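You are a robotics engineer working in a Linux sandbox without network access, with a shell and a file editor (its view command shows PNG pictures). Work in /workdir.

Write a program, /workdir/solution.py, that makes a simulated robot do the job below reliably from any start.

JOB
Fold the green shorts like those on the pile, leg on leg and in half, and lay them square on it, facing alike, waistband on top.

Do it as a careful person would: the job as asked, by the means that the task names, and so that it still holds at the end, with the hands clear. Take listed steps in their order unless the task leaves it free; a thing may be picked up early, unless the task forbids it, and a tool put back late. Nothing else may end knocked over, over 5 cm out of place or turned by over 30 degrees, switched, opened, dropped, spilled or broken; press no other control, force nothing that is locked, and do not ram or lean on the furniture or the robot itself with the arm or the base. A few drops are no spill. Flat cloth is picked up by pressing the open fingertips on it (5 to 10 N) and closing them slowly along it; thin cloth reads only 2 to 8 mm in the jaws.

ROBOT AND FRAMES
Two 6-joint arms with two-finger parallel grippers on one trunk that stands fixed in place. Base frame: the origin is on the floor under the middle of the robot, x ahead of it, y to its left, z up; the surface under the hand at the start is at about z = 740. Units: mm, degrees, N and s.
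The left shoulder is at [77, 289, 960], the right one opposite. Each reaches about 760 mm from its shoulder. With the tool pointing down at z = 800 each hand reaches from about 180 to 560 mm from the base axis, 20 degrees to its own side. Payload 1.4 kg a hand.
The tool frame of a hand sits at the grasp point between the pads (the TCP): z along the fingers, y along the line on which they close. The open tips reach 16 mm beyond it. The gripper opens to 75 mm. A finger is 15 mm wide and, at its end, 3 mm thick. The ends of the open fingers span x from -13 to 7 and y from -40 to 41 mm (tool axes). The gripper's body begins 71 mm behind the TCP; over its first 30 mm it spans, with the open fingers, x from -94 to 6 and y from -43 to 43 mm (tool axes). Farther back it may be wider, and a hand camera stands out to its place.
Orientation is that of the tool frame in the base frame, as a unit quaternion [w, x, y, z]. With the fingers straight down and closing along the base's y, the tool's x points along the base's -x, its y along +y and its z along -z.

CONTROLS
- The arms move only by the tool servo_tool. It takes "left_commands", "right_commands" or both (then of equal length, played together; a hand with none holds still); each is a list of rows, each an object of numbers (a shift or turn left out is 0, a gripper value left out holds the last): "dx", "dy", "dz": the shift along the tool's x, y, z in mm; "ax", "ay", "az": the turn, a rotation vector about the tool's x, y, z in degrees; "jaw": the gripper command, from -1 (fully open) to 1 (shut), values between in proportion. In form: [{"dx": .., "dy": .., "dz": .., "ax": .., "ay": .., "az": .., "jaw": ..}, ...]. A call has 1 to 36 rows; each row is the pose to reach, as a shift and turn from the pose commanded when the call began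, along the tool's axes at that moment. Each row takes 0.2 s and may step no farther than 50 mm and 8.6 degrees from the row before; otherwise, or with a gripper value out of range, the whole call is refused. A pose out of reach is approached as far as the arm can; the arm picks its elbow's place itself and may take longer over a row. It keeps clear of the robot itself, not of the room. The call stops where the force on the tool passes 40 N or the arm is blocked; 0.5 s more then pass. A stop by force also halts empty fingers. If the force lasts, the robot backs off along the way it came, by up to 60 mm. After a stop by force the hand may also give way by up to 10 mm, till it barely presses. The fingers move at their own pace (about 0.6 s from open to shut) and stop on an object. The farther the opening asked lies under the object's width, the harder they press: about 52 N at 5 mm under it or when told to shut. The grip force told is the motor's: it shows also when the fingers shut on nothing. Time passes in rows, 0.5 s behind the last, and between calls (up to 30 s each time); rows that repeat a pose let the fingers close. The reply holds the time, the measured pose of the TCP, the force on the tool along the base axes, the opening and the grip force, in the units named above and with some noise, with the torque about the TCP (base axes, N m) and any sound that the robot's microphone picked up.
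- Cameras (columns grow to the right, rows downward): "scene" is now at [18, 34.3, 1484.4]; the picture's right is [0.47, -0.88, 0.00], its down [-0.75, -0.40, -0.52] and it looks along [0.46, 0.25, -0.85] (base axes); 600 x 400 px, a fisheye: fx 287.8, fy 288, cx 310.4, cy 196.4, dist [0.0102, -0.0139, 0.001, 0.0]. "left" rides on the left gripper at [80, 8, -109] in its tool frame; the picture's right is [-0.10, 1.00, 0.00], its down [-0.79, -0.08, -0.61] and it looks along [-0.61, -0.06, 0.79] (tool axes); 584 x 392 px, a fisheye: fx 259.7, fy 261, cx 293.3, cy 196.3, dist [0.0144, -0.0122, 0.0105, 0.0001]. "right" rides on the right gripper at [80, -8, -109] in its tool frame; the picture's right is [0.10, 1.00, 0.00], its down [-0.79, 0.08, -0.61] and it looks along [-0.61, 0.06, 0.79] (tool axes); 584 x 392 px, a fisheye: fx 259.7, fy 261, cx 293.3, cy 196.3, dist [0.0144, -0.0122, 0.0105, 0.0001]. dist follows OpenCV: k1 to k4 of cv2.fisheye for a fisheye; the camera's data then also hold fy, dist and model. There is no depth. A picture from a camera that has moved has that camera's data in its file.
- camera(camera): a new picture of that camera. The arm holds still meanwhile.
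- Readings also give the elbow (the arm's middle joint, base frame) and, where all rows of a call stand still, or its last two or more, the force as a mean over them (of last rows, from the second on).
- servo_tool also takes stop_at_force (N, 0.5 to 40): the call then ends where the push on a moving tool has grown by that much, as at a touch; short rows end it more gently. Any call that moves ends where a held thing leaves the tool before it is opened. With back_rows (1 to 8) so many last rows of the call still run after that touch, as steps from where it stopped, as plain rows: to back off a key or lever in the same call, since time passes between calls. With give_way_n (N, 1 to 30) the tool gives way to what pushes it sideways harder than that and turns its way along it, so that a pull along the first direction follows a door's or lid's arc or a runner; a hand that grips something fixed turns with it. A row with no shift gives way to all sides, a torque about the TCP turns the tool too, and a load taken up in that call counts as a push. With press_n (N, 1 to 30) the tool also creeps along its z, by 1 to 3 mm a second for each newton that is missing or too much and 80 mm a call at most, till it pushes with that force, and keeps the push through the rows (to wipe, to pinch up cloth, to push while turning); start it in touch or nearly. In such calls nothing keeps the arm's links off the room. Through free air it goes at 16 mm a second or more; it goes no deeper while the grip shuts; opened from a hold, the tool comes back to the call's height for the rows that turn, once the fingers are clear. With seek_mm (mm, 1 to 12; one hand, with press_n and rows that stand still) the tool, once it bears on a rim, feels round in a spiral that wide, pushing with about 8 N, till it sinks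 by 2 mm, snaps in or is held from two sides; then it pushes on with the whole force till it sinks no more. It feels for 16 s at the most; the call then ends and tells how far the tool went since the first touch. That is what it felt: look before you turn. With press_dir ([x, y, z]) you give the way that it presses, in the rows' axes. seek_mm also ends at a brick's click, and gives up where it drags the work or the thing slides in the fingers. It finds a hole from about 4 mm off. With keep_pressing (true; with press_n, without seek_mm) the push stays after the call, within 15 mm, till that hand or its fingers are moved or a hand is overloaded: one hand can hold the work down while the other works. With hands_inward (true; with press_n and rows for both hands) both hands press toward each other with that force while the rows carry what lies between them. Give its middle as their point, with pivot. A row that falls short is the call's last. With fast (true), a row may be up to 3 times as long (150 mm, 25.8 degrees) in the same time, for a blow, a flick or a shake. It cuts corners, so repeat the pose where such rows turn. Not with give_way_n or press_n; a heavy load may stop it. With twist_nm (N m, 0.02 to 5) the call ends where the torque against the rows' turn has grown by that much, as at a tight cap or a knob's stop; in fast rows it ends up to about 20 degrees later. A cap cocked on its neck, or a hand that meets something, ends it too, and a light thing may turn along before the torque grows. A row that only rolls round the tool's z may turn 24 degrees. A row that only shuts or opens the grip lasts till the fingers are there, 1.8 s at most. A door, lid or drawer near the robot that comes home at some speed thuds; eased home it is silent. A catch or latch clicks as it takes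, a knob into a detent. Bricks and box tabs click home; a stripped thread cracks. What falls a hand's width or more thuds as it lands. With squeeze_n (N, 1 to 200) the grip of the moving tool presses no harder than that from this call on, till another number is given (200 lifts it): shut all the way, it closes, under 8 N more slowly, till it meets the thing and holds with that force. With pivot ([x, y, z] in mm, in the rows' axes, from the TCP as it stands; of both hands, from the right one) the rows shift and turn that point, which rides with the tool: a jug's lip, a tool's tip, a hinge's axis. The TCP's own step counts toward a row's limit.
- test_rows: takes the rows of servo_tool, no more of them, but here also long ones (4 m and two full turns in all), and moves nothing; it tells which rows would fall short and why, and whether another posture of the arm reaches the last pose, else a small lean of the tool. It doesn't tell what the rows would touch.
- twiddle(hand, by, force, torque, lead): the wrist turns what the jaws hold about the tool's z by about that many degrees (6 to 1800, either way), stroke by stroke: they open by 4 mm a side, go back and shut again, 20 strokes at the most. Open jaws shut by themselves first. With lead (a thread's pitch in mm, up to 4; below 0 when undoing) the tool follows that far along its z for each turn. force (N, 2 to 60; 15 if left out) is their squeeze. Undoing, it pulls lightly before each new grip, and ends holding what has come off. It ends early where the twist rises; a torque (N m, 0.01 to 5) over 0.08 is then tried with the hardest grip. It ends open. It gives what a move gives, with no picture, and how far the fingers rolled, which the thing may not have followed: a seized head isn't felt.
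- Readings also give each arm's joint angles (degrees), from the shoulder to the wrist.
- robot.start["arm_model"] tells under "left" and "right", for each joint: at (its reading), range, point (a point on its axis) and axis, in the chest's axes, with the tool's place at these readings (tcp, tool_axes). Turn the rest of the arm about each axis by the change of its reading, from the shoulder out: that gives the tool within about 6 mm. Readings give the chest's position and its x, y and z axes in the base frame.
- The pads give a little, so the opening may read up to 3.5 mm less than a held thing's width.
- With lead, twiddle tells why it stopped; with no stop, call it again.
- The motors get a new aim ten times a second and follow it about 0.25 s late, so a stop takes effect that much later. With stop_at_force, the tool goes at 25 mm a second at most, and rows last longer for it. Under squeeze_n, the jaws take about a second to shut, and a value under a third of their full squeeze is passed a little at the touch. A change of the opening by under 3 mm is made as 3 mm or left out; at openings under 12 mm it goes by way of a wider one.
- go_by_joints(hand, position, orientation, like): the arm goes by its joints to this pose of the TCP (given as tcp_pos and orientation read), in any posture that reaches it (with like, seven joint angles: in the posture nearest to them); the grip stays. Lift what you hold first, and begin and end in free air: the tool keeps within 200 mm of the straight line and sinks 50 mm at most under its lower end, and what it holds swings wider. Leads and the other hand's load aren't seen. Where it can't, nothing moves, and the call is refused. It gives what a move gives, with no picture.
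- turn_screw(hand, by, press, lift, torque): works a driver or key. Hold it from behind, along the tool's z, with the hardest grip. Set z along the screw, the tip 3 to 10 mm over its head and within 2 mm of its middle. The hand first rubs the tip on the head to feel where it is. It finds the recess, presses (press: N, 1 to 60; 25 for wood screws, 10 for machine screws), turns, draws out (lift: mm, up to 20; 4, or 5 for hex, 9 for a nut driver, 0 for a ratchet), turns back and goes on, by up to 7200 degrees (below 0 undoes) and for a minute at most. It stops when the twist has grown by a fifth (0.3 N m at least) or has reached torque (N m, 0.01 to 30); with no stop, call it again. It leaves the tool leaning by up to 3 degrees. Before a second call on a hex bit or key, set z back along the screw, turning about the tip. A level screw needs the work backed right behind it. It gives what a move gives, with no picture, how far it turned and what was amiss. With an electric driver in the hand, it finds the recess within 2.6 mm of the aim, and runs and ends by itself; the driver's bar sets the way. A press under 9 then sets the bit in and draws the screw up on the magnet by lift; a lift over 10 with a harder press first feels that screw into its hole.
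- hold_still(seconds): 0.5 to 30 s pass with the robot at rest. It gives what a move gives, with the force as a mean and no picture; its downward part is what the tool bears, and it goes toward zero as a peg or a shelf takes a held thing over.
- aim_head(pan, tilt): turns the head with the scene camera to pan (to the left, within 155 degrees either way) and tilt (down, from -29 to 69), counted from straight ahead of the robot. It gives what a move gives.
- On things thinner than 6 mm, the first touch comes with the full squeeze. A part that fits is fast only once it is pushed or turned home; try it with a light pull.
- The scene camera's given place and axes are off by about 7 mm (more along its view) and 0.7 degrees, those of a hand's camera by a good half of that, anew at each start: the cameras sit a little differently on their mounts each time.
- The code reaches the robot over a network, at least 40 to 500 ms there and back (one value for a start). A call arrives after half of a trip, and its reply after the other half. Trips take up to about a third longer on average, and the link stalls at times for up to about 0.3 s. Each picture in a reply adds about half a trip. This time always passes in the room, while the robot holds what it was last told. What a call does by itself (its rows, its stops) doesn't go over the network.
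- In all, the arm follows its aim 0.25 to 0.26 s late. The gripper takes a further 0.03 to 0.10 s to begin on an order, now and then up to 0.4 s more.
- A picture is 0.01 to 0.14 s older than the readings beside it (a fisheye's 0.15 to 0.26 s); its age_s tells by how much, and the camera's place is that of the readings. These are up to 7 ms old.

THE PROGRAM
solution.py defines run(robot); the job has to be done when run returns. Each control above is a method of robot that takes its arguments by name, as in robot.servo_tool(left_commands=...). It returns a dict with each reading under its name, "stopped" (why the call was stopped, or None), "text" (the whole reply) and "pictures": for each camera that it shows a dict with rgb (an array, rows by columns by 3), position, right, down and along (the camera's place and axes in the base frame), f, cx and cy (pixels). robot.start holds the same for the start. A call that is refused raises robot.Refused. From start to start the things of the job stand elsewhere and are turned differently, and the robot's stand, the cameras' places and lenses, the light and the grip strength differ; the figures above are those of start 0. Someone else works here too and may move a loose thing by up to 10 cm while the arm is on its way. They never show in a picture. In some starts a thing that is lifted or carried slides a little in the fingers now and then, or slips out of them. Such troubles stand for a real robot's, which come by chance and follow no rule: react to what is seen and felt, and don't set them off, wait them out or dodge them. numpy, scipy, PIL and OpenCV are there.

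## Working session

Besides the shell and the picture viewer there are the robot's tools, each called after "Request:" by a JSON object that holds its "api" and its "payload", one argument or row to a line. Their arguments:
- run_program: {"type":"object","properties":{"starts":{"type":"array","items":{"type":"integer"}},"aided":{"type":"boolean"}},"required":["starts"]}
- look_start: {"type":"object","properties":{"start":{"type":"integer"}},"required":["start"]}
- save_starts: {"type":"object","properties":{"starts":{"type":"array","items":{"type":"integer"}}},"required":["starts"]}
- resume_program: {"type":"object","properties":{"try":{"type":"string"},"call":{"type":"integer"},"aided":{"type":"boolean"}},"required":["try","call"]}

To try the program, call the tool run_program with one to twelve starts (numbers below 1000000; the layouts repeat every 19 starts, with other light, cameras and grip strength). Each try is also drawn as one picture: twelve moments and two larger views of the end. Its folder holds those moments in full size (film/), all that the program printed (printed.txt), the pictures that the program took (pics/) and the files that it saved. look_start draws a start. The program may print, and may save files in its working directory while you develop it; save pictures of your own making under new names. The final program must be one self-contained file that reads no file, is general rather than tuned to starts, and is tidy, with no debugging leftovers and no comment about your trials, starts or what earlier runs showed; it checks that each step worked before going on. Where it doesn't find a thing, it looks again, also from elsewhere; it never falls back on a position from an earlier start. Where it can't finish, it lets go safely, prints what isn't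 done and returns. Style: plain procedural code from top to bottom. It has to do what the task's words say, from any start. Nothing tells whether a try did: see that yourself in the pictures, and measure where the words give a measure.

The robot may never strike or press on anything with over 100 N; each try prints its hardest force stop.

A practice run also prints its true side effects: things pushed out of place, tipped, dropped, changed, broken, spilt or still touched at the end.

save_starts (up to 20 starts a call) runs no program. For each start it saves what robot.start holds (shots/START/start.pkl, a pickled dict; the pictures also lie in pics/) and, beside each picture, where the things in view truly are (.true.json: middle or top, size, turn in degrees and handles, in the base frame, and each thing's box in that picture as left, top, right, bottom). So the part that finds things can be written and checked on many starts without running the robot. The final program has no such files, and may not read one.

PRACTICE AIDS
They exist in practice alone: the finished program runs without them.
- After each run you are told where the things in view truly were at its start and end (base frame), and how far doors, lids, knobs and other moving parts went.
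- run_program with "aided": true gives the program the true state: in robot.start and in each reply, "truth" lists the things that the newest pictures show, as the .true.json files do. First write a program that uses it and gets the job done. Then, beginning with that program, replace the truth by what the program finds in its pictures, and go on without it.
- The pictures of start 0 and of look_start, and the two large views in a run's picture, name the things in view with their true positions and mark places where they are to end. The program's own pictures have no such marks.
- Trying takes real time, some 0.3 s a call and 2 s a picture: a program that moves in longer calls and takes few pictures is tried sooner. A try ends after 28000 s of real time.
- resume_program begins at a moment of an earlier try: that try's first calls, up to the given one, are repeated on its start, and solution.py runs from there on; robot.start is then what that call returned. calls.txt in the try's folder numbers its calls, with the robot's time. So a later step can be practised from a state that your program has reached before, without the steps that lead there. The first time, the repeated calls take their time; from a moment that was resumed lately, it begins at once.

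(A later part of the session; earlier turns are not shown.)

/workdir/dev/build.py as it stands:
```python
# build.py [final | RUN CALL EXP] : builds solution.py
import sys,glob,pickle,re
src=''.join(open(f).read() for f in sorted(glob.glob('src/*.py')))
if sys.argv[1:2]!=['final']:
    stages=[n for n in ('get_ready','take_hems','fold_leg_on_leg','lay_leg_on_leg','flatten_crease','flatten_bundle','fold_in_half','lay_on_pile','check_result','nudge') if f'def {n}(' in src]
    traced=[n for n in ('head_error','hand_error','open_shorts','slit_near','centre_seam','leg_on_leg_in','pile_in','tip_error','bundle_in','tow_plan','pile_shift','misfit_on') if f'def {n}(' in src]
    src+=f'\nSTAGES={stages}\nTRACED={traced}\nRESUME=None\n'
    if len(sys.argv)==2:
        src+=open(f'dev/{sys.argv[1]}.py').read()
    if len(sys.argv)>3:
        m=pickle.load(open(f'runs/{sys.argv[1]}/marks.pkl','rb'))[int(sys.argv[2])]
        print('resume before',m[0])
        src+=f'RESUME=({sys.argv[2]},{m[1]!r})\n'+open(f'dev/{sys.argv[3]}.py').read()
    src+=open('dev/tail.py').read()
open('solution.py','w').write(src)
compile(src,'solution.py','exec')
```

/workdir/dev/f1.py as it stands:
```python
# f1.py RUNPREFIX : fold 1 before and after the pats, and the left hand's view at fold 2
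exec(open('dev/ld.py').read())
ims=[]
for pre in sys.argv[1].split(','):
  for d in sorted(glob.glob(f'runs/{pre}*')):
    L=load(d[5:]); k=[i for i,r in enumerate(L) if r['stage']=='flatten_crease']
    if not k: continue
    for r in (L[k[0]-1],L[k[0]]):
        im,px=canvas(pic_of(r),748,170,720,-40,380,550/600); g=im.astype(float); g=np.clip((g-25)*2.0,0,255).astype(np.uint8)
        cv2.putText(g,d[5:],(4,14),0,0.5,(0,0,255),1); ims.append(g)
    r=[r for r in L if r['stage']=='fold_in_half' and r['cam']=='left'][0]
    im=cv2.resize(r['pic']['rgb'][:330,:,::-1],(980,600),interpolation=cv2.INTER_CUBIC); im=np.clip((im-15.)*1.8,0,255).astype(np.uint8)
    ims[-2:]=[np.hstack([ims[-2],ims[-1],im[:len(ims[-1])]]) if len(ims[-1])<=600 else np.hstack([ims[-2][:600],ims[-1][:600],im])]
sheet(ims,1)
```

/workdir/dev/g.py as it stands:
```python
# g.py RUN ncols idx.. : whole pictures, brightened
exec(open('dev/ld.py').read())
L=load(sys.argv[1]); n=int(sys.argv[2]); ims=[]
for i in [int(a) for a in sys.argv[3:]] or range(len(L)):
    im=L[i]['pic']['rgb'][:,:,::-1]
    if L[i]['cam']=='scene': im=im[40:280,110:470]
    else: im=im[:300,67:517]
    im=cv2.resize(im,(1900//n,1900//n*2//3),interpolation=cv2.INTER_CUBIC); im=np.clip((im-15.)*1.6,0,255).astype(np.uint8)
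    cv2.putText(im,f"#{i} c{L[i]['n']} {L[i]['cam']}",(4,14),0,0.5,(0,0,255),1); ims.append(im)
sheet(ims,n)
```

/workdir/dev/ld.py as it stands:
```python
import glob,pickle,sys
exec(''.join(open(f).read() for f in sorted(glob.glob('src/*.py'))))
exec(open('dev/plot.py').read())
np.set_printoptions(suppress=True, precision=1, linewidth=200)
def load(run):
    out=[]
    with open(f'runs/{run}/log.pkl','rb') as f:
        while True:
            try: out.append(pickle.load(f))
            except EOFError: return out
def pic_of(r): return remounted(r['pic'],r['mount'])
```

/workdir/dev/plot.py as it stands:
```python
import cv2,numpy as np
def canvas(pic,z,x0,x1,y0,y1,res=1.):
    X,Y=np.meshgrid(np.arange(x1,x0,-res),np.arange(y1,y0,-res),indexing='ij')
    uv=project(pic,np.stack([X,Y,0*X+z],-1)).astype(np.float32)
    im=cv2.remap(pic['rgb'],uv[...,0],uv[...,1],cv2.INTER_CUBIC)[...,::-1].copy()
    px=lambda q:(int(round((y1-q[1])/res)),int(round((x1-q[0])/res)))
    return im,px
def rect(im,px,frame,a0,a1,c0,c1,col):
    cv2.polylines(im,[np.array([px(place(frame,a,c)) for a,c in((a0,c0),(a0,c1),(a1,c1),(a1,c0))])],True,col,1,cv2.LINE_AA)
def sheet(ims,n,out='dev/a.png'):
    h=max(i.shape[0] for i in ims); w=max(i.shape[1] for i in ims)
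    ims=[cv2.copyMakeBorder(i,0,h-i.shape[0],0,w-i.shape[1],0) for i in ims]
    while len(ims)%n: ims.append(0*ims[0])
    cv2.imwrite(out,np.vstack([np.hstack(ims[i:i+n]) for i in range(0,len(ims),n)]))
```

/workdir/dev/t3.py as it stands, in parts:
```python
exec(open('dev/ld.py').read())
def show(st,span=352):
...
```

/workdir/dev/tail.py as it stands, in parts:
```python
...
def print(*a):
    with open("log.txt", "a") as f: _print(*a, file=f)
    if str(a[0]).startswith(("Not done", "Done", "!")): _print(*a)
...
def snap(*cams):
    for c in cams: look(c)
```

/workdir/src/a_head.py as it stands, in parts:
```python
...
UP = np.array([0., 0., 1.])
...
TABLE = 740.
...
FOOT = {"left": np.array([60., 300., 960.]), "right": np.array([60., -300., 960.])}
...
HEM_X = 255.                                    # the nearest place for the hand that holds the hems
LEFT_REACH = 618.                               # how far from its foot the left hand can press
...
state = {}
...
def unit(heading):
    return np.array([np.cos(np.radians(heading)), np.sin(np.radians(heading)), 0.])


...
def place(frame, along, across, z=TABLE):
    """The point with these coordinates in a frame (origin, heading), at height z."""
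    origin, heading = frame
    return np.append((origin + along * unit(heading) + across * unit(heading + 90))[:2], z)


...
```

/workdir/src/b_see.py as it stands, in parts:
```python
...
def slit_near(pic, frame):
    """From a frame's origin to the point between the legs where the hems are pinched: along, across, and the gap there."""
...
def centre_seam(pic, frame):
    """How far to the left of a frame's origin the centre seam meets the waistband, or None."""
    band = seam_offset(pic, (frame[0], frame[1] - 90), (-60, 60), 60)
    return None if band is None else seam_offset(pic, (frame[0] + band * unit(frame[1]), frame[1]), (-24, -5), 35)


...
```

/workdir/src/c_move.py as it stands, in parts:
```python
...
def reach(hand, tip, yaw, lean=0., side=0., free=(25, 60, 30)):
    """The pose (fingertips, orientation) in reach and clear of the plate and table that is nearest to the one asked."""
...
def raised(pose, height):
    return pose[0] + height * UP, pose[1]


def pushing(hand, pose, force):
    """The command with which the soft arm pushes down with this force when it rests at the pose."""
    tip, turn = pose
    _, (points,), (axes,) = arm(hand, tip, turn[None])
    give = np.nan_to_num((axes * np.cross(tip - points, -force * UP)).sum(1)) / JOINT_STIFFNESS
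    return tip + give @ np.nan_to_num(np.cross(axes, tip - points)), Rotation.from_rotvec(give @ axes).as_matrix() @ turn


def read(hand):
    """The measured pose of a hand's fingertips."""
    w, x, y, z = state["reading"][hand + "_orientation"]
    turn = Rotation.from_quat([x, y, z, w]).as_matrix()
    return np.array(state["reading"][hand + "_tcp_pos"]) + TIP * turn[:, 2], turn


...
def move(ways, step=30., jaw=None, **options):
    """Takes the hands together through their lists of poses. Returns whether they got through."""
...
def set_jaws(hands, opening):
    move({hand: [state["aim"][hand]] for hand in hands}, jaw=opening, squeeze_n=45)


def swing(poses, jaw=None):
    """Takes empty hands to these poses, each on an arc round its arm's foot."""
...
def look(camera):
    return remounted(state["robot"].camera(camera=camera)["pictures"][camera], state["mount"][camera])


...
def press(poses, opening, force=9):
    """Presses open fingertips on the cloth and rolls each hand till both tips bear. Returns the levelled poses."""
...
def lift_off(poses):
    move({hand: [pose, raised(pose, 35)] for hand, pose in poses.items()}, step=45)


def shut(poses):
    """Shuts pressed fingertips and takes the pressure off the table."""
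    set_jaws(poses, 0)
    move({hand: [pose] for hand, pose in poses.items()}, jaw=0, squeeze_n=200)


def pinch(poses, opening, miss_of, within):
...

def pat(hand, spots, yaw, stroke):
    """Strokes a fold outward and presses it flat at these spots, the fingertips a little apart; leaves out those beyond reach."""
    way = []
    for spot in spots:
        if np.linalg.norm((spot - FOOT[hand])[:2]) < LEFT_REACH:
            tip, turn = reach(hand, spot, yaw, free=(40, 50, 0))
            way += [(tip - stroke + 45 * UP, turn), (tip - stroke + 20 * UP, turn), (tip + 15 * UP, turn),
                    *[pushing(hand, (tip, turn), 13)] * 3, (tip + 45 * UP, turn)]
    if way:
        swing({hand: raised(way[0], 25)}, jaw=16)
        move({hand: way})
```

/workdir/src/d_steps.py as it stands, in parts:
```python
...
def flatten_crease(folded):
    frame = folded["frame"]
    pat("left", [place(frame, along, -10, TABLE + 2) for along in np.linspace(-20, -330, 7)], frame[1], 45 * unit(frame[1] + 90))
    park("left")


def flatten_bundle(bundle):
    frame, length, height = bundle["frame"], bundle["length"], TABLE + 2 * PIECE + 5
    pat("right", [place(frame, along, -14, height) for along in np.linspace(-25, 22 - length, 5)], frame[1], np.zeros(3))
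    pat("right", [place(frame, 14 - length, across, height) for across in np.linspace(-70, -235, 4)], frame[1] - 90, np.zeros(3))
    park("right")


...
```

```bash
cd /workdir && python3 dev/g.py 060_start1 4 0 1 2 3 4 5 6 7 8 9 10 11 12 13 14 15; grep TRUTH runs/060*/log.txt | cut -c1-200
```

```text
        TRUTH green shorts {'centre': [441, 50, 745], 'top_z': 793, 'own_corners': [[179, 284, 744], [191, -202, 744], [676, -120, 746], [670, 235, 752]], 'neck': [688, 55, 764]}
        TRUTH green shorts {'centre': [436, 48, 754], 'top_z': 837, 'own_corners': [[173, 264, 744], [180, -179, 743], [669, -113, 746], [664, 222, 753]], 'neck': [677, 51, 792]}
        TRUTH green shorts {'centre': [436, 48, 754], 'top_z': 838, 'own_corners': [[173, 264, 744], [180, -179, 743], [669, -113, 746], [664, 222, 753]], 'neck': [677, 51, 792]}
        TRUTH green shorts {'centre': [432, 23, 802], 'top_z': 936, 'own_corners': [[154, 118, 744], [177, -128, 744], [666, -58, 742], [646, 149, 747]], 'neck': [681, 43, 876]}
        TRUTH green shorts {'centre': [432, 22, 802], 'top_z': 936, 'own_corners': [[154, 118, 744], [177, -128, 744], [666, -58, 742], [646, 149, 747]], 'neck': [681, 43, 876]}
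        TRUTH green shorts {'centre': [432, 23, 802], 'top_z': 936, 'own_corners': [[154, 118, 744], [177, -128, 744], [666, -58, 742], [646, 149, 747]], 'neck': [681, 43, 876]}
        TRUTH green shorts {'centre': [431, -26, 890], 'top_z': 1047, 'own_corners': [[187, -108, 784], [200, -131, 779], [649, 3, 790], [633, 59, 781]], 'neck': [675, 36, 962]}
        TRUTH green shorts {'centre': [431, -23, 890], 'top_z': 1047, 'own_corners': [[191, -113, 784], [206, -134, 778], [648, 8, 789], [634, 62, 782]], 'neck': [675, 36, 962]}
        TRUTH green shorts {'centre': [431, -23, 890], 'top_z': 1047, 'own_corners': [[189, -111, 784], [208, -131, 777], [649, 4, 790], [634, 60, 781]], 'neck': [675, 36, 962]}
        TRUTH green shorts {'centre': [431, -28, 881], 'top_z': 1042, 'own_corners': [[206, -124, 774], [228, -138, 767], [646, -2, 778], [629, 56, 769]], 'neck': [673, 35, 949]}
        TRUTH green shorts {'centre': [427, 70, 829], 'top_z': 996, 'own_corners': [[170, 46, 742], [171, 11, 742], [646, 45, 753], [644, 63, 741]], 'neck': [670, 153, 870]}
        TRUTH green shorts {'centre': [451, 175, 747], 'top_z': 767, 'own_corners': [[217, 13, 741], [235, -17, 741], [692, 138, 764], [690, 138, 743]], 'neck': [676, 320, 747]}
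        TRUTH folded beige shorts {'centre': [385, -619, 764], 'yaw': -82}
        TRUTH folded blue shorts {'centre': [379, -616, 748], 'yaw': -84}
```

View /workdir/dev/a.png

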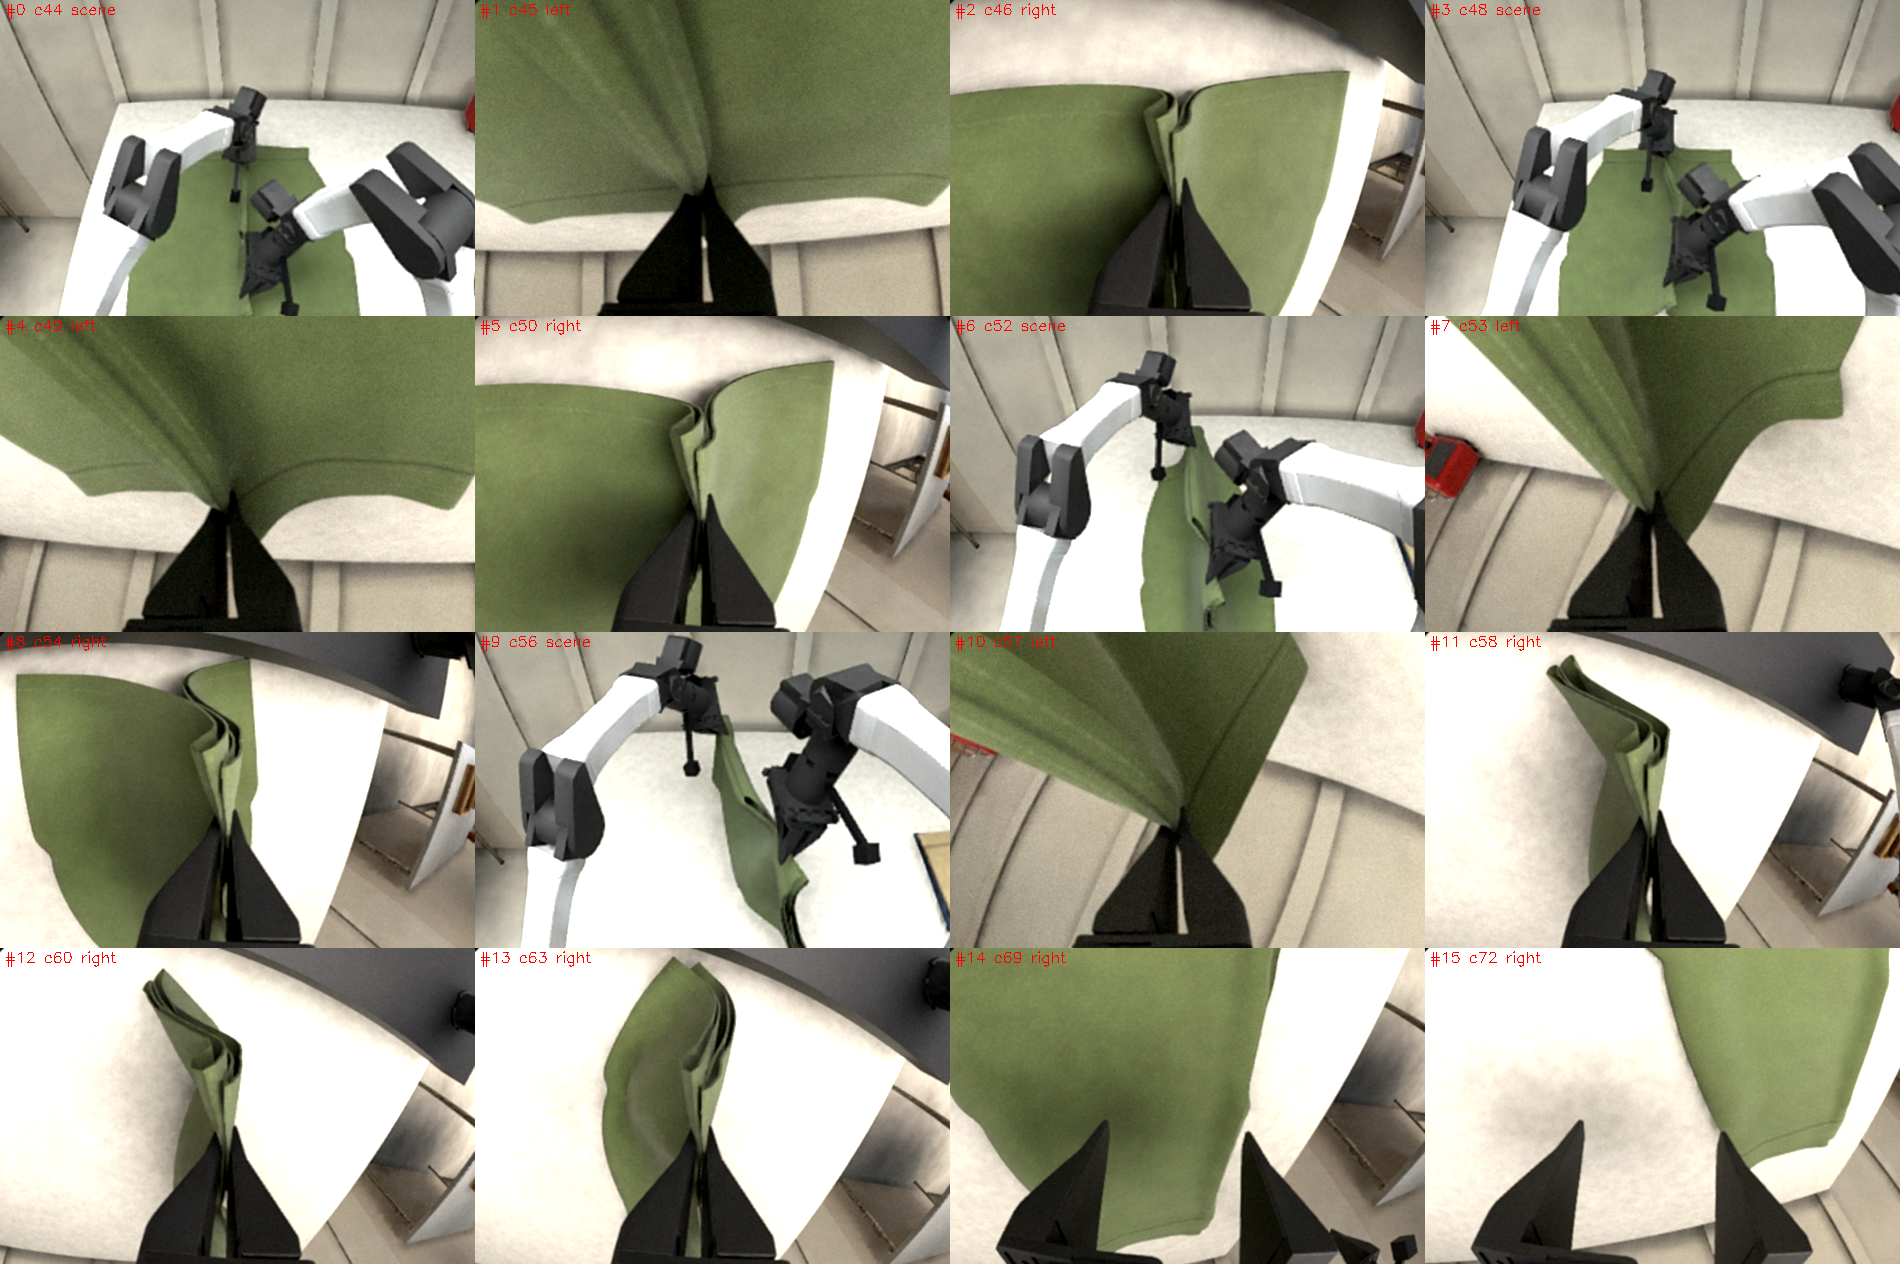

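```bash
cd /workdir && ls -la --time-style=+%H:%M dev/e*.py dev/x*.py | awk '{print $6,$7,$5}' | sort | tr '\n' ';'; echo; for f in dev/e1[0-9].py dev/e2[0-4].py; do echo "== $f: $(grep -i -m3 'hem' $f | cut -c1-170 | tr '\n' '|')"; done; cat dev/hw.py; python3 dev/hw.py 2>/dev/null | tail -30
```

```text
12:27 dev/e1.py 1145;12:48 dev/e2.py 351;12:53 dev/e3.py 1882;12:59 dev/e4.py 1336;13:02 dev/e5.py 950;13:10 dev/e6.py 1127;13:23 dev/e7.py 664;13:26 dev/e8.py 681;13:31 dev/e9.py 394;13:37 dev/e10.py 1306;13:46 dev/e11.py 1205;13:50 dev/e12.py 534;13:53 dev/e13.py 851;13:57 dev/e14.py 928;14:14 dev/e15.py 378;14:22 dev/e16.py 675;14:33 dev/e17.py 1014;14:39 dev/e18.py 828;14:49 dev/e19.py 742;14:58 dev/e20.py 816;15:02 dev/e21.py 991;15:13 dev/e22.py 276;15:21 dev/e23.py 640;15:27 dev/e24.py 1052;16:26 dev/x1.py 420;16:30 dev/x2.py 354;17:57 dev/x4.py 1249;18:15 dev/x5.py 506;18:18 dev/x6.py 448;18:45 dev/x3.py 294;19:13 dev/x7.py 398;19:27 dev/x8.py 379;19:39 dev/x9.py 539;19:58 dev/x10.py 359;
== dev/e10.py: 
== dev/e11.py: 
== dev/e12.py: 
== dev/e13.py: 
== dev/e14.py: 
== dev/e15.py: 
== dev/e16.py: 
== dev/e17.py: 
== dev/e18.py: 
== dev/e19.py: 
== dev/e20.py: 
== dev/e21.py: 
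== dev/e22.py: 
== dev/e23.py: 
== dev/e24.py: 
import glob,re,sys
for d in sorted(glob.glob('runs/0[2-9]*')):
    try: t=open(d+'/log.txt').read()
    except: continue
    if '===== take_hems' not in t: continue
    t=t[t.rindex('===== take_hems'):].split('\n')
    k=[i for i,l in enumerate(t) if re.search(r'R \[.* w=([0-9]\.\d) g=[1-9]\d',l)]
    if not k: continue
    sl=[l.strip() for l in t[:k[0]] if 'slit_near' in l][-1:]
    ws=[re.search(r'R (\[[^\]]*\]).* w=([\d.]+) g=(\d+)',t[i]).groups() for i in k[:5]]
    before=[re.search(r'R (\[[^\]]*\])',l).group(1) for l in t[:k[0]] if ' R [' in l][-1]
    print(d[5:],sl,before,ws[0][0],[(w,g) for _,w,g in ws])
043_start1 ['slit_near [-3.0, -1.1, 3.5]'] [328  54 743] [330  55 743] [('4.1', '16'), ('4.1', '16'), ('4.1', '16'), ('4.1', '16'), ('4.1', '16')]
043_start13 ['slit_near [4.3, 0.7, 2.0]'] [266 134 744] [266 134 745] [('5.3', '48'), ('5.3', '48'), ('5.1', '46'), ('5.1', '47'), ('5.1', '47')]
043_start2 ['slit_near [2.7, -2.0, 4.2]'] [271  -3 744] [272  -3 744] [('3.4', '56'), ('3.4', '56'), ('3.4', '57'), ('3.4', '56'), ('3.4', '56')]
043_start8 ['slit_near [-2.9, -0.5, 3.8]'] [344 158 747] [346 160 747] [('3.6', '43'), ('3.6', '43'), ('3.6', '43'), ('3.6', '42'), ('3.6', '44')]
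052_start1 ['slit_near [-3.4, 5.8, 2.8]'] [420  59 751] [428  65 753] [('8.9', '32'), ('8.8', '32'), ('7.8', '27'), ('7.6', '27'), ('7.5', '25')]
052_start13 ['slit_near [-1.4, 4.9, 3.9]'] [274 127 744] [275 128 745] [('5.7', '53'), ('5.5', '51'), ('5.3', '50'), ('5.3', '50'), ('5.1', '49')]
052_start2 ['slit_near [2.8, 4.1, 4.2]'] [273 -11 743] [273 -12 744] [('3.3', '56'), ('3.3', '56'), ('3.3', '56'), ('3.3', '56'), ('3.3', '56')]
052_start8 ['slit_near [2.2, 7.1, 6.1]'] [336 149 747] [340 146 747] [('4.0', '53'), ('4.0', '53'), ('3.6', '53'), ('3.6', '52'), ('3.6', '53')]
```

```bash
cd /workdir && for r in 043_start13 043_start2 043_start8; do echo $r; awk '/===== take_hems/{f=1} f' runs/$r/log.txt | grep -v TRUTH | head -22 | cut -c1-130; done; ls runs/043_start13; python3 -c "
import pickle
m=pickle.load(open('runs/043_start13/marks.pkl','rb')); print(sorted(m)[:30])"
```

```text
043_start13
===== take_hems after call 4
   5 servo t=13.2 [5s] R [272 127 816] [ 3 -6  0] F=[-3 -4  0] M=-0.03 w=75.0 g=0  
   6 look#2 right
      hand_error [3.2, 1.4, 0.4, -0.0, 0.1, 0.1]
   7 look#3 right
      slit_near [3.9, 1.9, 59.6]
   8 servo t=14.8 [1s] R [269 126 774] [ 2 -7  0] F=[-2 -3  2] M=0.01 w=75.0 g=0  
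   9 servo t=16.2 [5s] R [270 125 744] [ 2 -7 -1] F=[ 0  0 11] M=0.11 w=75.0 g=0  
  10 look#4 right
      slit_near [2.7, 7.4, 58.7]
  11 servo t=17.5 [7s] R [265 122 761] [ 2 -8 -2] F=[-1 -1 -1] M=-0.02 w=75.0 g=0  
  12 servo t=18.5 [1s] R [269 140 774] [ 2 -6  1] F=[-4 -3  0] M=0.02 w=75.0 g=0  
  13 servo t=19.9 [8s] R [268 133 744] [ 2 -7 -1] F=[-2 -3  9] M=-0.03 w=75.0 g=0  
  14 look#5 right
      slit_near [3.6, -1.4, 58.4]
  15 servo t=23.2 [33s] R [267 135 744] [ 2 -7  0] F=[0 1 8] M=0.06 w=17.5 g=2  
  16 servo t=24.5 [9s] R [264 130 764] [ 2 -9 -2] F=[-1 -2  0] M=-0.06 w=20.3 g=0  
  17 servo t=25.5 [3s] R [266 134 765] [ 2 -8  0] F=[-1 -1  0] M=0.04 w=75.0 g=0  
  18 servo t=27.2 [9s] R [266 133 745] [ 2 -7 -1] F=[ 0 -2  9] M=-0.20 w=74.9 g=0  
  19 servo t=28.0 [6s] R [267 133 745] [ 2 -7  0] F=[ 1  4 13] M=0.46 w=74.9 g=0  
  20 servo t=29.1 [7s] R [267 132 744] [ 2 -8  0] F=[-3 -4  9] M=0.21 w=75.0 g=0  
  21 servo t=29.9 [5s] R [265 134 744] [ 2 -8 -1] F=[-4 -6  9] M=-0.19 w=74.9 g=0  
043_start2
===== take_hems after call 4
   5 servo t=12.5 [5s] R [271 -18 813] [ 8 -5  0] F=[-1 -2  0] M=0.01 w=75.0 g=0  
   6 look#2 right
      hand_error [1.0, 2.3, 3.0, -0.1, 0.0, 0.0]
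   7 look#3 right
      slit_near [4.9, 11.5, 59.3]
   8 servo t=14.5 [1s] R [272 -12 773] [ 8 -4  0] F=[-1 -1  1] M=0.02 w=75.0 g=0  
   9 servo t=15.9 [4s] R [273 -14 744] [ 9 -4  0] F=[-1 -4  9] M=-0.29 w=74.9 g=0  
  10 servo t=16.9 [6s] R [273 -14 743] [ 8 -5  2] F=[ 2  3 10] M=0.24 w=74.9 g=0  
  11 servo t=17.8 [5s] R [272 -13 743] [ 9 -5  2] F=[ 0  0 11] M=0.18 w=74.9 g=0  
  12 look#4 right
      slit_near [2.9, 8.2, 58.6]
  13 servo t=19.4 [7s] R [265 -21 768] [ 9 -6  1] F=[0 0 0] M=-0.05 w=75.0 g=0  
  14 servo t=20.6 [1s] R [267  -8 771] [ 8 -5  2] F=[-2 -1  1] M=-0.01 w=75.0 g=0  
  15 servo t=22.0 [4s] R [272  -7 744] [ 9 -5  1] F=[-1 -1  7] M=-0.21 w=75.0 g=0  
  16 servo t=23.1 [7s] R [272  -8 744] [ 8 -5  3] F=[ 1  2 10] M=0.43 w=74.9 g=0  
  17 servo t=24.0 [7s] R [272  -8 743] [ 8 -5  2] F=[-1  1 10] M=0.34 w=74.9 g=0  
  18 servo t=25.1 [8s] R [271  -7 743] [ 9 -5  2] F=[-1 -1  8] M=-0.13 w=74.9 g=0  
  19 look#5 right
      slit_near [2.8, 2.0, 57.8]
  20 servo t=31.3 [42s] R [272  -6 743] [ 8 -5  2] F=[-1 -1  9] M=-0.02 w=20.4 g=1  
  21 servo t=32.5 [7s] R [267 -12 768] [ 8 -7  1] F=[ 2  0 -1] M=0.01 w=20.4 g=0  
043_start8
===== take_hems after call 4
   5 servo t=14.5 [6s] R [344 142 815] [-4 10  1] F=[-2 -1  0] M=-0.04 w=75.2 g=0  
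   6 look#2 right
      hand_error [-2.5, 2.3, 0.8, -0.1, -0.0, -0.2]
   7 look#3 right
      slit_near [2.6, 24.2, 61.7]
   8 servo t=16.7 [1s] R [341 142 763] [-4  9  0] F=[3 4 0] M=0.07 w=75.2 g=0  
   9 servo t=18.5 [4s] R [336 137 747] [-4  9 -1] F=[ 0  0 12] M=-0.38 w=74.8 g=0  
  10 servo t=19.6 [3s] R [335 137 746] [-4  8  1] F=[ 2  2 12] M=-0.35 w=74.8 g=0  
  11 servo t=20.6 [7s] R [335 136 746] [-4  9  3] F=[ 0  1 12] M=0.46 w=74.8 g=0  
  12 servo t=21.6 [6s] R [335 136 745] [-4  8  2] F=[-4 -4 10] M=-0.11 w=74.8 g=0  
  13 look#4 right
      slit_near [6.2, 20.7, 62.1]
  14 servo t=23.4 [8s] R [335 133 762] [-4  8  2] F=[2 1 0] M=-0.05 w=75.2 g=0  
  15 servo t=24.6 [1s] R [347 159 767] [-4  9  4] F=[-3 -4  0] M=-0.05 w=75.2 g=0  
  16 servo t=26.8 [12s] R [346 158 748] [-4  9  2] F=[ 2  1 12] M=-0.37 w=74.8 g=0  
  17 servo t=27.8 [7s] R [345 154 745] [-4  9  4] F=[ 2  5 12] M=0.47 w=74.8 g=0  
  18 servo t=28.9 [7s] R [346 156 747] [-4  9  4] F=[-2 -4 10] M=-0.18 w=74.8 g=0  
  19 look#5 right
      slit_near [-3.1, 0.1, 58.0]
  20 servo t=32.5 [29s] R [347 158 747] [-4  9  4] F=[ 1  2 12] M=0.07 w=18.0 g=1  
  21 servo t=34.5 [12s] R [350 161 780] [-4 10  5] F=[0 0 0] M=-0.04 w=20.8 g=0  
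calls.txt
film
film.png
log.pkl
log.txt
marks.pkl
pics
printed.txt
solution.py
[0, 1, 2, 3, 4, 5, 6, 7, 8, 9, 10, 11, 12, 13, 14, 15, 16, 17, 18, 19, 20, 21, 22, 23, 24, 25, 26, 27, 28, 29]
```

```bash
cd /workdir && cat > dev/x12.in <<'EOF'
def resumed(*a):
    OPEN, ROWS, FORCE, heading = @O@, @R@, @F@, 2.5
    tip, turn = state["aim"]["right"]
    pose = np.array([272., 132., 742.]), turn
    for _ in range(5):
        pose = press({"right": pose}, OPEN, FORCE)["right"]
        along, across, gap = slit_near(look("right"), (read("right")[0], heading))
        if abs(across) < 3: break
        lift_off({"right": pose})
        pose = place((pose[0], heading), 0, across, pose[0][2]), pose[1]
    if ROWS:
        state["reading"] = state["robot"].servo_tool(right_commands=[{"jaw": float(1 - 2 * w / 75)} for w in np.linspace(OPEN, 0, ROWS + 1)[1:]], squeeze_n=45)
    shut({"right": pose})
    snap("right")
    start = read("right")[0] * [1, 1, 0]
    hem = place((start, heading), min(HEM_X - start[0], 0), 0, 0)
    move({"right": [reach("right", point + (TABLE + 45) * UP, heading, -5, side) for point, side in ((start, 10), (hem, 38))]}, step=25)
    snap("right", "scene")
EOF
cat > dev/mk12.sh <<'EOF'
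sed "s/@O@/$1/;s/@R@/$2/;s/@F@/$3/" dev/x12.in > dev/x12.py; python3 dev/build.py 052_start13 17 x12
EOF
sh dev/mk12.sh 45 0 9
```

```text
resume before take_hems
```

Request:
{"api": "resume_program", "payload": {
  "try": "052_start13",
  "call": 17,
  "aided": true
}}

```text
start 13: the program ran to its end; ended at 34 s after 9 calls; force stops 0; side effects: porch shorts is still touched; picture: runs/061_start13/film.png
truly, at the start (base frame, mm): green shorts middle [456.0, 137.0, 743.0], its own corners (two of the hem, then the upper outer ends) [[204.0, 443.0, 746.0], [233.0, -190.0, 746.0], [706.0, -50.0, 747.0], [688.0, 342.0, 751.0]], the middle of its top edge [698.0, 148.0, 742.0], 100% lying open
truly, at the end (base frame, mm): green shorts middle [437.0, 140.0, 744.0], its own corners (two of the hem, then the upper outer ends) [[179.0, 391.0, 743.0], [187.0, -127.0, 743.0], [674.0, -50.0, 746.0], [671.0, 341.0, 750.0]], the middle of its top edge [683.0, 146.0, 742.0], 94% lying open
```

```bash
cd /workdir && sh dev/mk12.sh 75 20 9
```

```text
resume before take_hems
```

Request:
{"api": "resume_program", "payload": {
  "try": "052_start13",
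  "call": 17,
  "aided": true
}}

```text
start 13: the program ran to its end; ended at 43 s after 12 calls; force stops 0; side effects: porch shorts is still touched; picture: runs/062_start13/film.png
truly, at the start (base frame, mm): green shorts middle [456.0, 137.0, 743.0], its own corners (two of the hem, then the upper outer ends) [[204.0, 443.0, 746.0], [233.0, -190.0, 746.0], [706.0, -50.0, 747.0], [688.0, 342.0, 751.0]], the middle of its top edge [698.0, 148.0, 742.0], 100% lying open
truly, at the end (base frame, mm): green shorts middle [417.0, 136.0, 751.0], its own corners (two of the hem, then the upper outer ends) [[141.0, 347.0, 744.0], [159.0, -85.0, 743.0], [651.0, -51.0, 745.0], [634.0, 333.0, 750.0]], the middle of its top edge [672.0, 145.0, 742.0], 87% lying open
```

```bash
cd /workdir && cat > dev/hp.py <<'EOF'
# hp.py PREFIXES : the hem pinch, last three right-hand pictures of each run
exec(open('dev/ld.py').read())
ims=[]
for pre in sys.argv[1].split(','):
  for d in sorted(glob.glob(f'runs/{pre}*')):
    L=[r for r in load(d[5:]) if r['cam']=='right'][-3:]
    for r in L:
        im=cv2.resize(r['pic']['rgb'][20:220,170:410,::-1],None,fx=2,fy=2,interpolation=cv2.INTER_CUBIC); im=np.clip((im-10.)*1.8,0,255).astype(np.uint8)
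        cv2.putText(im,f"{d[5:]} c{r['n']} w={r['reading']['right_width']}",(4,14),0,0.5,(0,0,255),1); ims.append(im)
sheet(ims,3)
EOF
python3 dev/hp.py 061,062; grep -v TRUTH runs/061*/log.txt | cut -c1-140;  grep -v TRUTH runs/062*/log.txt | cut -c1-140
```

```text
  18 servo t=26.2 [1s] R [268 133 769] [ 2 -7  0] F=[-3 -4  0] M=-0.01 w=46.7 g=0  
  19 servo t=28.2 [9s] R [273 130 744] [ 2 -7 -1] F=[-1 -3  9] M=-0.06 w=43.9 g=1  
  20 look#0 right
      slit_near [-1.0, 2.4, 1.7]
  21 servo t=30.4 [19s] R [273 133 745] [ 2 -7  0] F=[ 1  0 11] M=0.04 w=1.5 g=55  
  22 servo t=31.5 [9s] R [267 131 748] [ 2 -8  0] F=[3 3 2] M=0.01 w=1.3 g=54  
  23 look#1 right
  24 servo t=33.6 [13s] R [256 128 774] [  2 -12  36] F=[ 2  2 -1] M=0.09 w=1.1 g=53  
  25 look#2 right
  26 look#3 scene
  18 servo t=26.3 [1s] R [270 133 770] [ 2 -7  0] F=[1 2 0] M=0.02 w=74.9 g=0  
  19 servo t=27.8 [7s] R [272 130 744] [ 2 -7 -1] F=[-1 -4  9] M=-0.19 w=74.7 g=0  
  20 servo t=28.6 [6s] R [272 129 745] [ 2 -7  0] F=[ 3  4 11] M=0.46 w=74.7 g=0  
  21 servo t=29.4 [5s] R [271 130 744] [ 2 -8  0] F=[ 0  0 10] M=0.18 w=74.9 g=0  
  22 look#0 right
      slit_near [-0.4, 2.6, 3.7]
  23 servo t=37.7 [56s] R [270 134 748] [ 2 -8  0] F=[1 1 1] M=0.01 w=6.3 g=1 stopped in row 18 (right hand): the held thing left the tool; 
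  24 servo t=38.7 [8s] R [270 134 747] [ 2 -8  1] F=[1 0 1] M=0.04 w=3.6 g=42  
  25 servo t=39.7 [7s] R [270 135 761] [ 2 -9  1] F=[ 0  1 -2] M=0.03 w=3.6 g=43  
  26 look#1 right
  27 servo t=42.0 [13s] R [256 140 809] [  2 -13  39] F=[ 2  2 -2] M=0.08 w=3.6 g=42  
  28 look#2 right
  29 look#3 scene
```

View /workdir/dev/a.png

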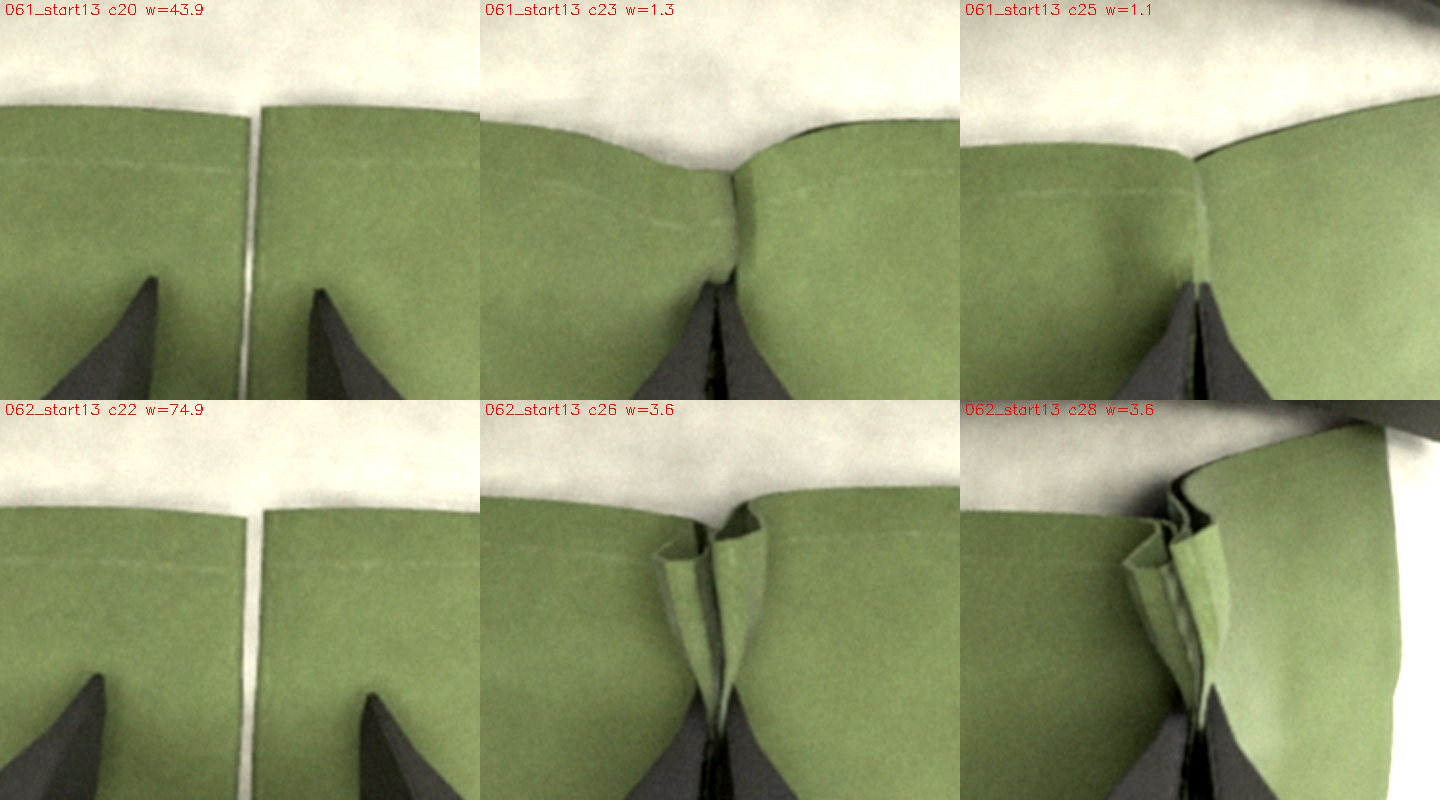

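```bash
cd /workdir && python3 - <<'EOF'
s=open('src/c_move.py').read()
i=s.index('def pat(')
s=s[:i]+'''def pat(hand, spots, yaw):
    """Presses the folds flat at these spots with the fingertips a little apart; leaves out those beyond reach."""
    poses = [reach(hand, spot, yaw, free=(40, 50, 0)) for spot in spots if np.linalg.norm((spot - FOOT[hand])[:2]) < LEFT_REACH]
    if poses:
        swing({hand: raised(poses[0], 70)}, jaw=16)
        move({hand: [way for pose in poses for way in (raised(pose, 45), raised(pose, 15), *[pushing(hand, pose, 13)] * 3, raised(pose, 45))]})
'''
s=s.replace('''def shut(poses):
    """Shuts pressed fingertips and takes the pressure off the table."""
    set_jaws(poses, 0)
''','''def shut(poses):
    """Shuts pressed fingertips slowly and takes the pressure off the table."""
    rows = [{"jaw": float(1 - 2 * width / 75)} for width in np.arange(state["reading"][[*poses][0] + "_width"] - 5, 16, -5)]
    state["reading"] = state["robot"].servo_tool(**{hand + "_commands": rows for hand in poses}, squeeze_n=45)
    set_jaws(poses, 0)
''')
open('src/c_move.py','w').write(s)
s=open('src/d_steps.py').read()
s=s.replace('''    pat("left", [place(frame, along, -10, TABLE + 2) for along in np.linspace(-20, -330, 7)], frame[1], 45 * unit(frame[1] + 90))''','''    pat("left", [*(place(frame, along, -45, TABLE + 2) for along in np.linspace(-340, -120, 5)),
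                 *(place(frame, along, -10, TABLE + 2) for along in np.linspace(-20, -275, 6))], frame[1])''')
s=s.replace(''', np.zeros(3))
    pat''',''')
    pat''').replace('''frame[1] - 90, np.zeros(3))''','''frame[1] - 90)''')
open('src/d_steps.py','w').write(s)
EOF
grep -n "pat(" src/d_steps.py; python3 dev/build.py 057_start13 34 x10
```

```text
175:    pat("left", [*(place(frame, along, -45, TABLE + 2) for along in np.linspace(-340, -120, 5)),
182:    pat("right", [place(frame, along, -14, height) for along in np.linspace(-25, 22 - length, 5)], frame[1])
183:    pat("right", [place(frame, 14 - length, across, height) for across in np.linspace(-70, -235, 4)], frame[1] - 90)
resume before lay_leg_on_leg
```

Request:
{"api": "resume_program", "payload": {
  "try": "057_start13",
  "call": 34,
  "aided": true
}}

```text
start 13: the program ran to its end; ended at 104 s after 10 calls; force stops 0; side effects: none; picture: runs/063_start13/film.png
truly, at the start (base frame, mm): green shorts middle [456.0, 137.0, 743.0], its own corners (two of the hem, then the upper outer ends) [[204.0, 443.0, 746.0], [233.0, -190.0, 746.0], [706.0, -50.0, 747.0], [688.0, 342.0, 751.0]], the middle of its top edge [698.0, 148.0, 742.0], 100% lying open
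truly, at the end (base frame, mm): green shorts middle [445.0, 175.0, 746.0], its own corners (two of the hem, then the upper outer ends) [[219.0, 7.0, 741.0], [229.0, -15.0, 747.0], [684.0, 138.0, 768.0], [683.0, 150.0, 744.0]], the middle of its top edge [663.0, 330.0, 748.0], 49% lying open; folded beige shorts middle [364.0, -491.0, 764.0], turned -112.0 degrees; folded blue shorts middle [370.0, -477.0, 748.0], turned -115.0 degrees
```

```bash
cd /workdir && python3 dev/build.py 058_start2 36 x10; grep -n "servo\|look" runs/058_start2/log.txt | cut -c1-100 | head -7
```

```text
resume before lay_leg_on_leg
2:  32 servo t=55.3 [20s] L [615  24 961] [ 11  33 -32] F=[ 2 -1 -1] M=-0.04 w=4.3 g=42 | R [ 279  -
3:  33 servo t=60.9 [40s] L [616 299 766] [ 10  29 -30] F=[-3 -2  0] M=-0.05 w=4.3 g=41 | R [263 240
4:  34 servo t=66.6 [35s] L [618 299 766] [ 10  29 -30] F=[-1  0  0] M=0.01 w=36.3 g=0 | R [262 240 
5:  35 servo t=68.9 [13s] L [615 339 841] [  9  29 -10] F=[ 0  1 -1] M=0.04 w=36.3 g=0 | R [256 260 
6:  36 servo t=76.1 [7s] L [ 92 594 997] [75  0 -1] F=[0 0 0] M=-0.04 w=75.0 g=0 | R [  91 -593  997
7:  37 look#0 scene
13:  38 servo t=80.9 [5s] L [645 313 817] [ 7 23  0] F=[-5  0 -1] M=0.03 w=15.5 g=0  
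```

Request:
{"api": "resume_program", "payload": {
  "try": "058_start2",
  "call": 36,
  "aided": true
}}

```text
start 2: the program ran to its end; ended at 118 s after 10 calls; force stops 0; side effects: none; picture: runs/064_start2/film.png
truly, at the start (base frame, mm): green shorts middle [458.0, 16.0, 743.0], its own corners (two of the hem, then the upper outer ends) [[170.0, 288.0, 746.0], [277.0, -337.0, 746.0], [729.0, -139.0, 747.0], [663.0, 248.0, 751.0]], the middle of its top edge [697.0, 56.0, 742.0], 100% lying open
truly, at the end (base frame, mm): green shorts middle [445.0, 172.0, 746.0], its own corners (two of the hem, then the upper outer ends) [[222.0, 2.0, 741.0], [220.0, -13.0, 751.0], [686.0, 133.0, 763.0], [681.0, 147.0, 743.0]], the middle of its top edge [664.0, 327.0, 749.0], 50% lying open; folded beige shorts middle [407.0, -653.0, 764.0], turned -92.0 degrees; folded blue shorts middle [399.0, -652.0, 748.0], turned -95.0 degrees
```

```bash
cd /workdir && python3 dev/f1.py 063,064; grep -h "TRUTH green\|leg_on_leg_in" runs/06[34]*/log.txt | cut -c1-250
```

```text
        TRUTH green shorts {'centre': [446, 175, 746], 'top_z': 775, 'own_corners': [[219, 7, 741], [229, -14, 747], [686, 133, 762], [683, 148, 743]], 'neck': [669, 327, 749]}
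      leg_on_leg_in {'frame': [[655.5, 329.5, 0.0], 8.5], 'length': 478.4, 'width': 277.7}
        TRUTH green shorts {'centre': [445, 175, 746], 'top_z': 768, 'own_corners': [[219, 7, 741], [229, -15, 747], [684, 138, 768], [683, 150, 744]], 'neck': [663, 330, 748]}
      leg_on_leg_in {'frame': [[650.4, 334.0, 0.0], 9.5], 'length': 478.0, 'width': 276.0}
        TRUTH green shorts {'centre': [446, 172, 747], 'top_z': 780, 'own_corners': [[222, 2, 741], [220, -13, 751], [687, 130, 760], [682, 146, 743]], 'neck': [667, 324, 751]}
      leg_on_leg_in {'frame': [[660.1, 325.6, 0.0], 7.0], 'length': 475.3, 'width': 284.1}
        TRUTH green shorts {'centre': [445, 172, 746], 'top_z': 768, 'own_corners': [[222, 2, 741], [220, -13, 751], [686, 133, 763], [681, 147, 743]], 'neck': [664, 327, 749]}
      leg_on_leg_in {'frame': [[659.1, 326.8, 0.0], 6.5], 'length': 472.5, 'width': 289.1}
```

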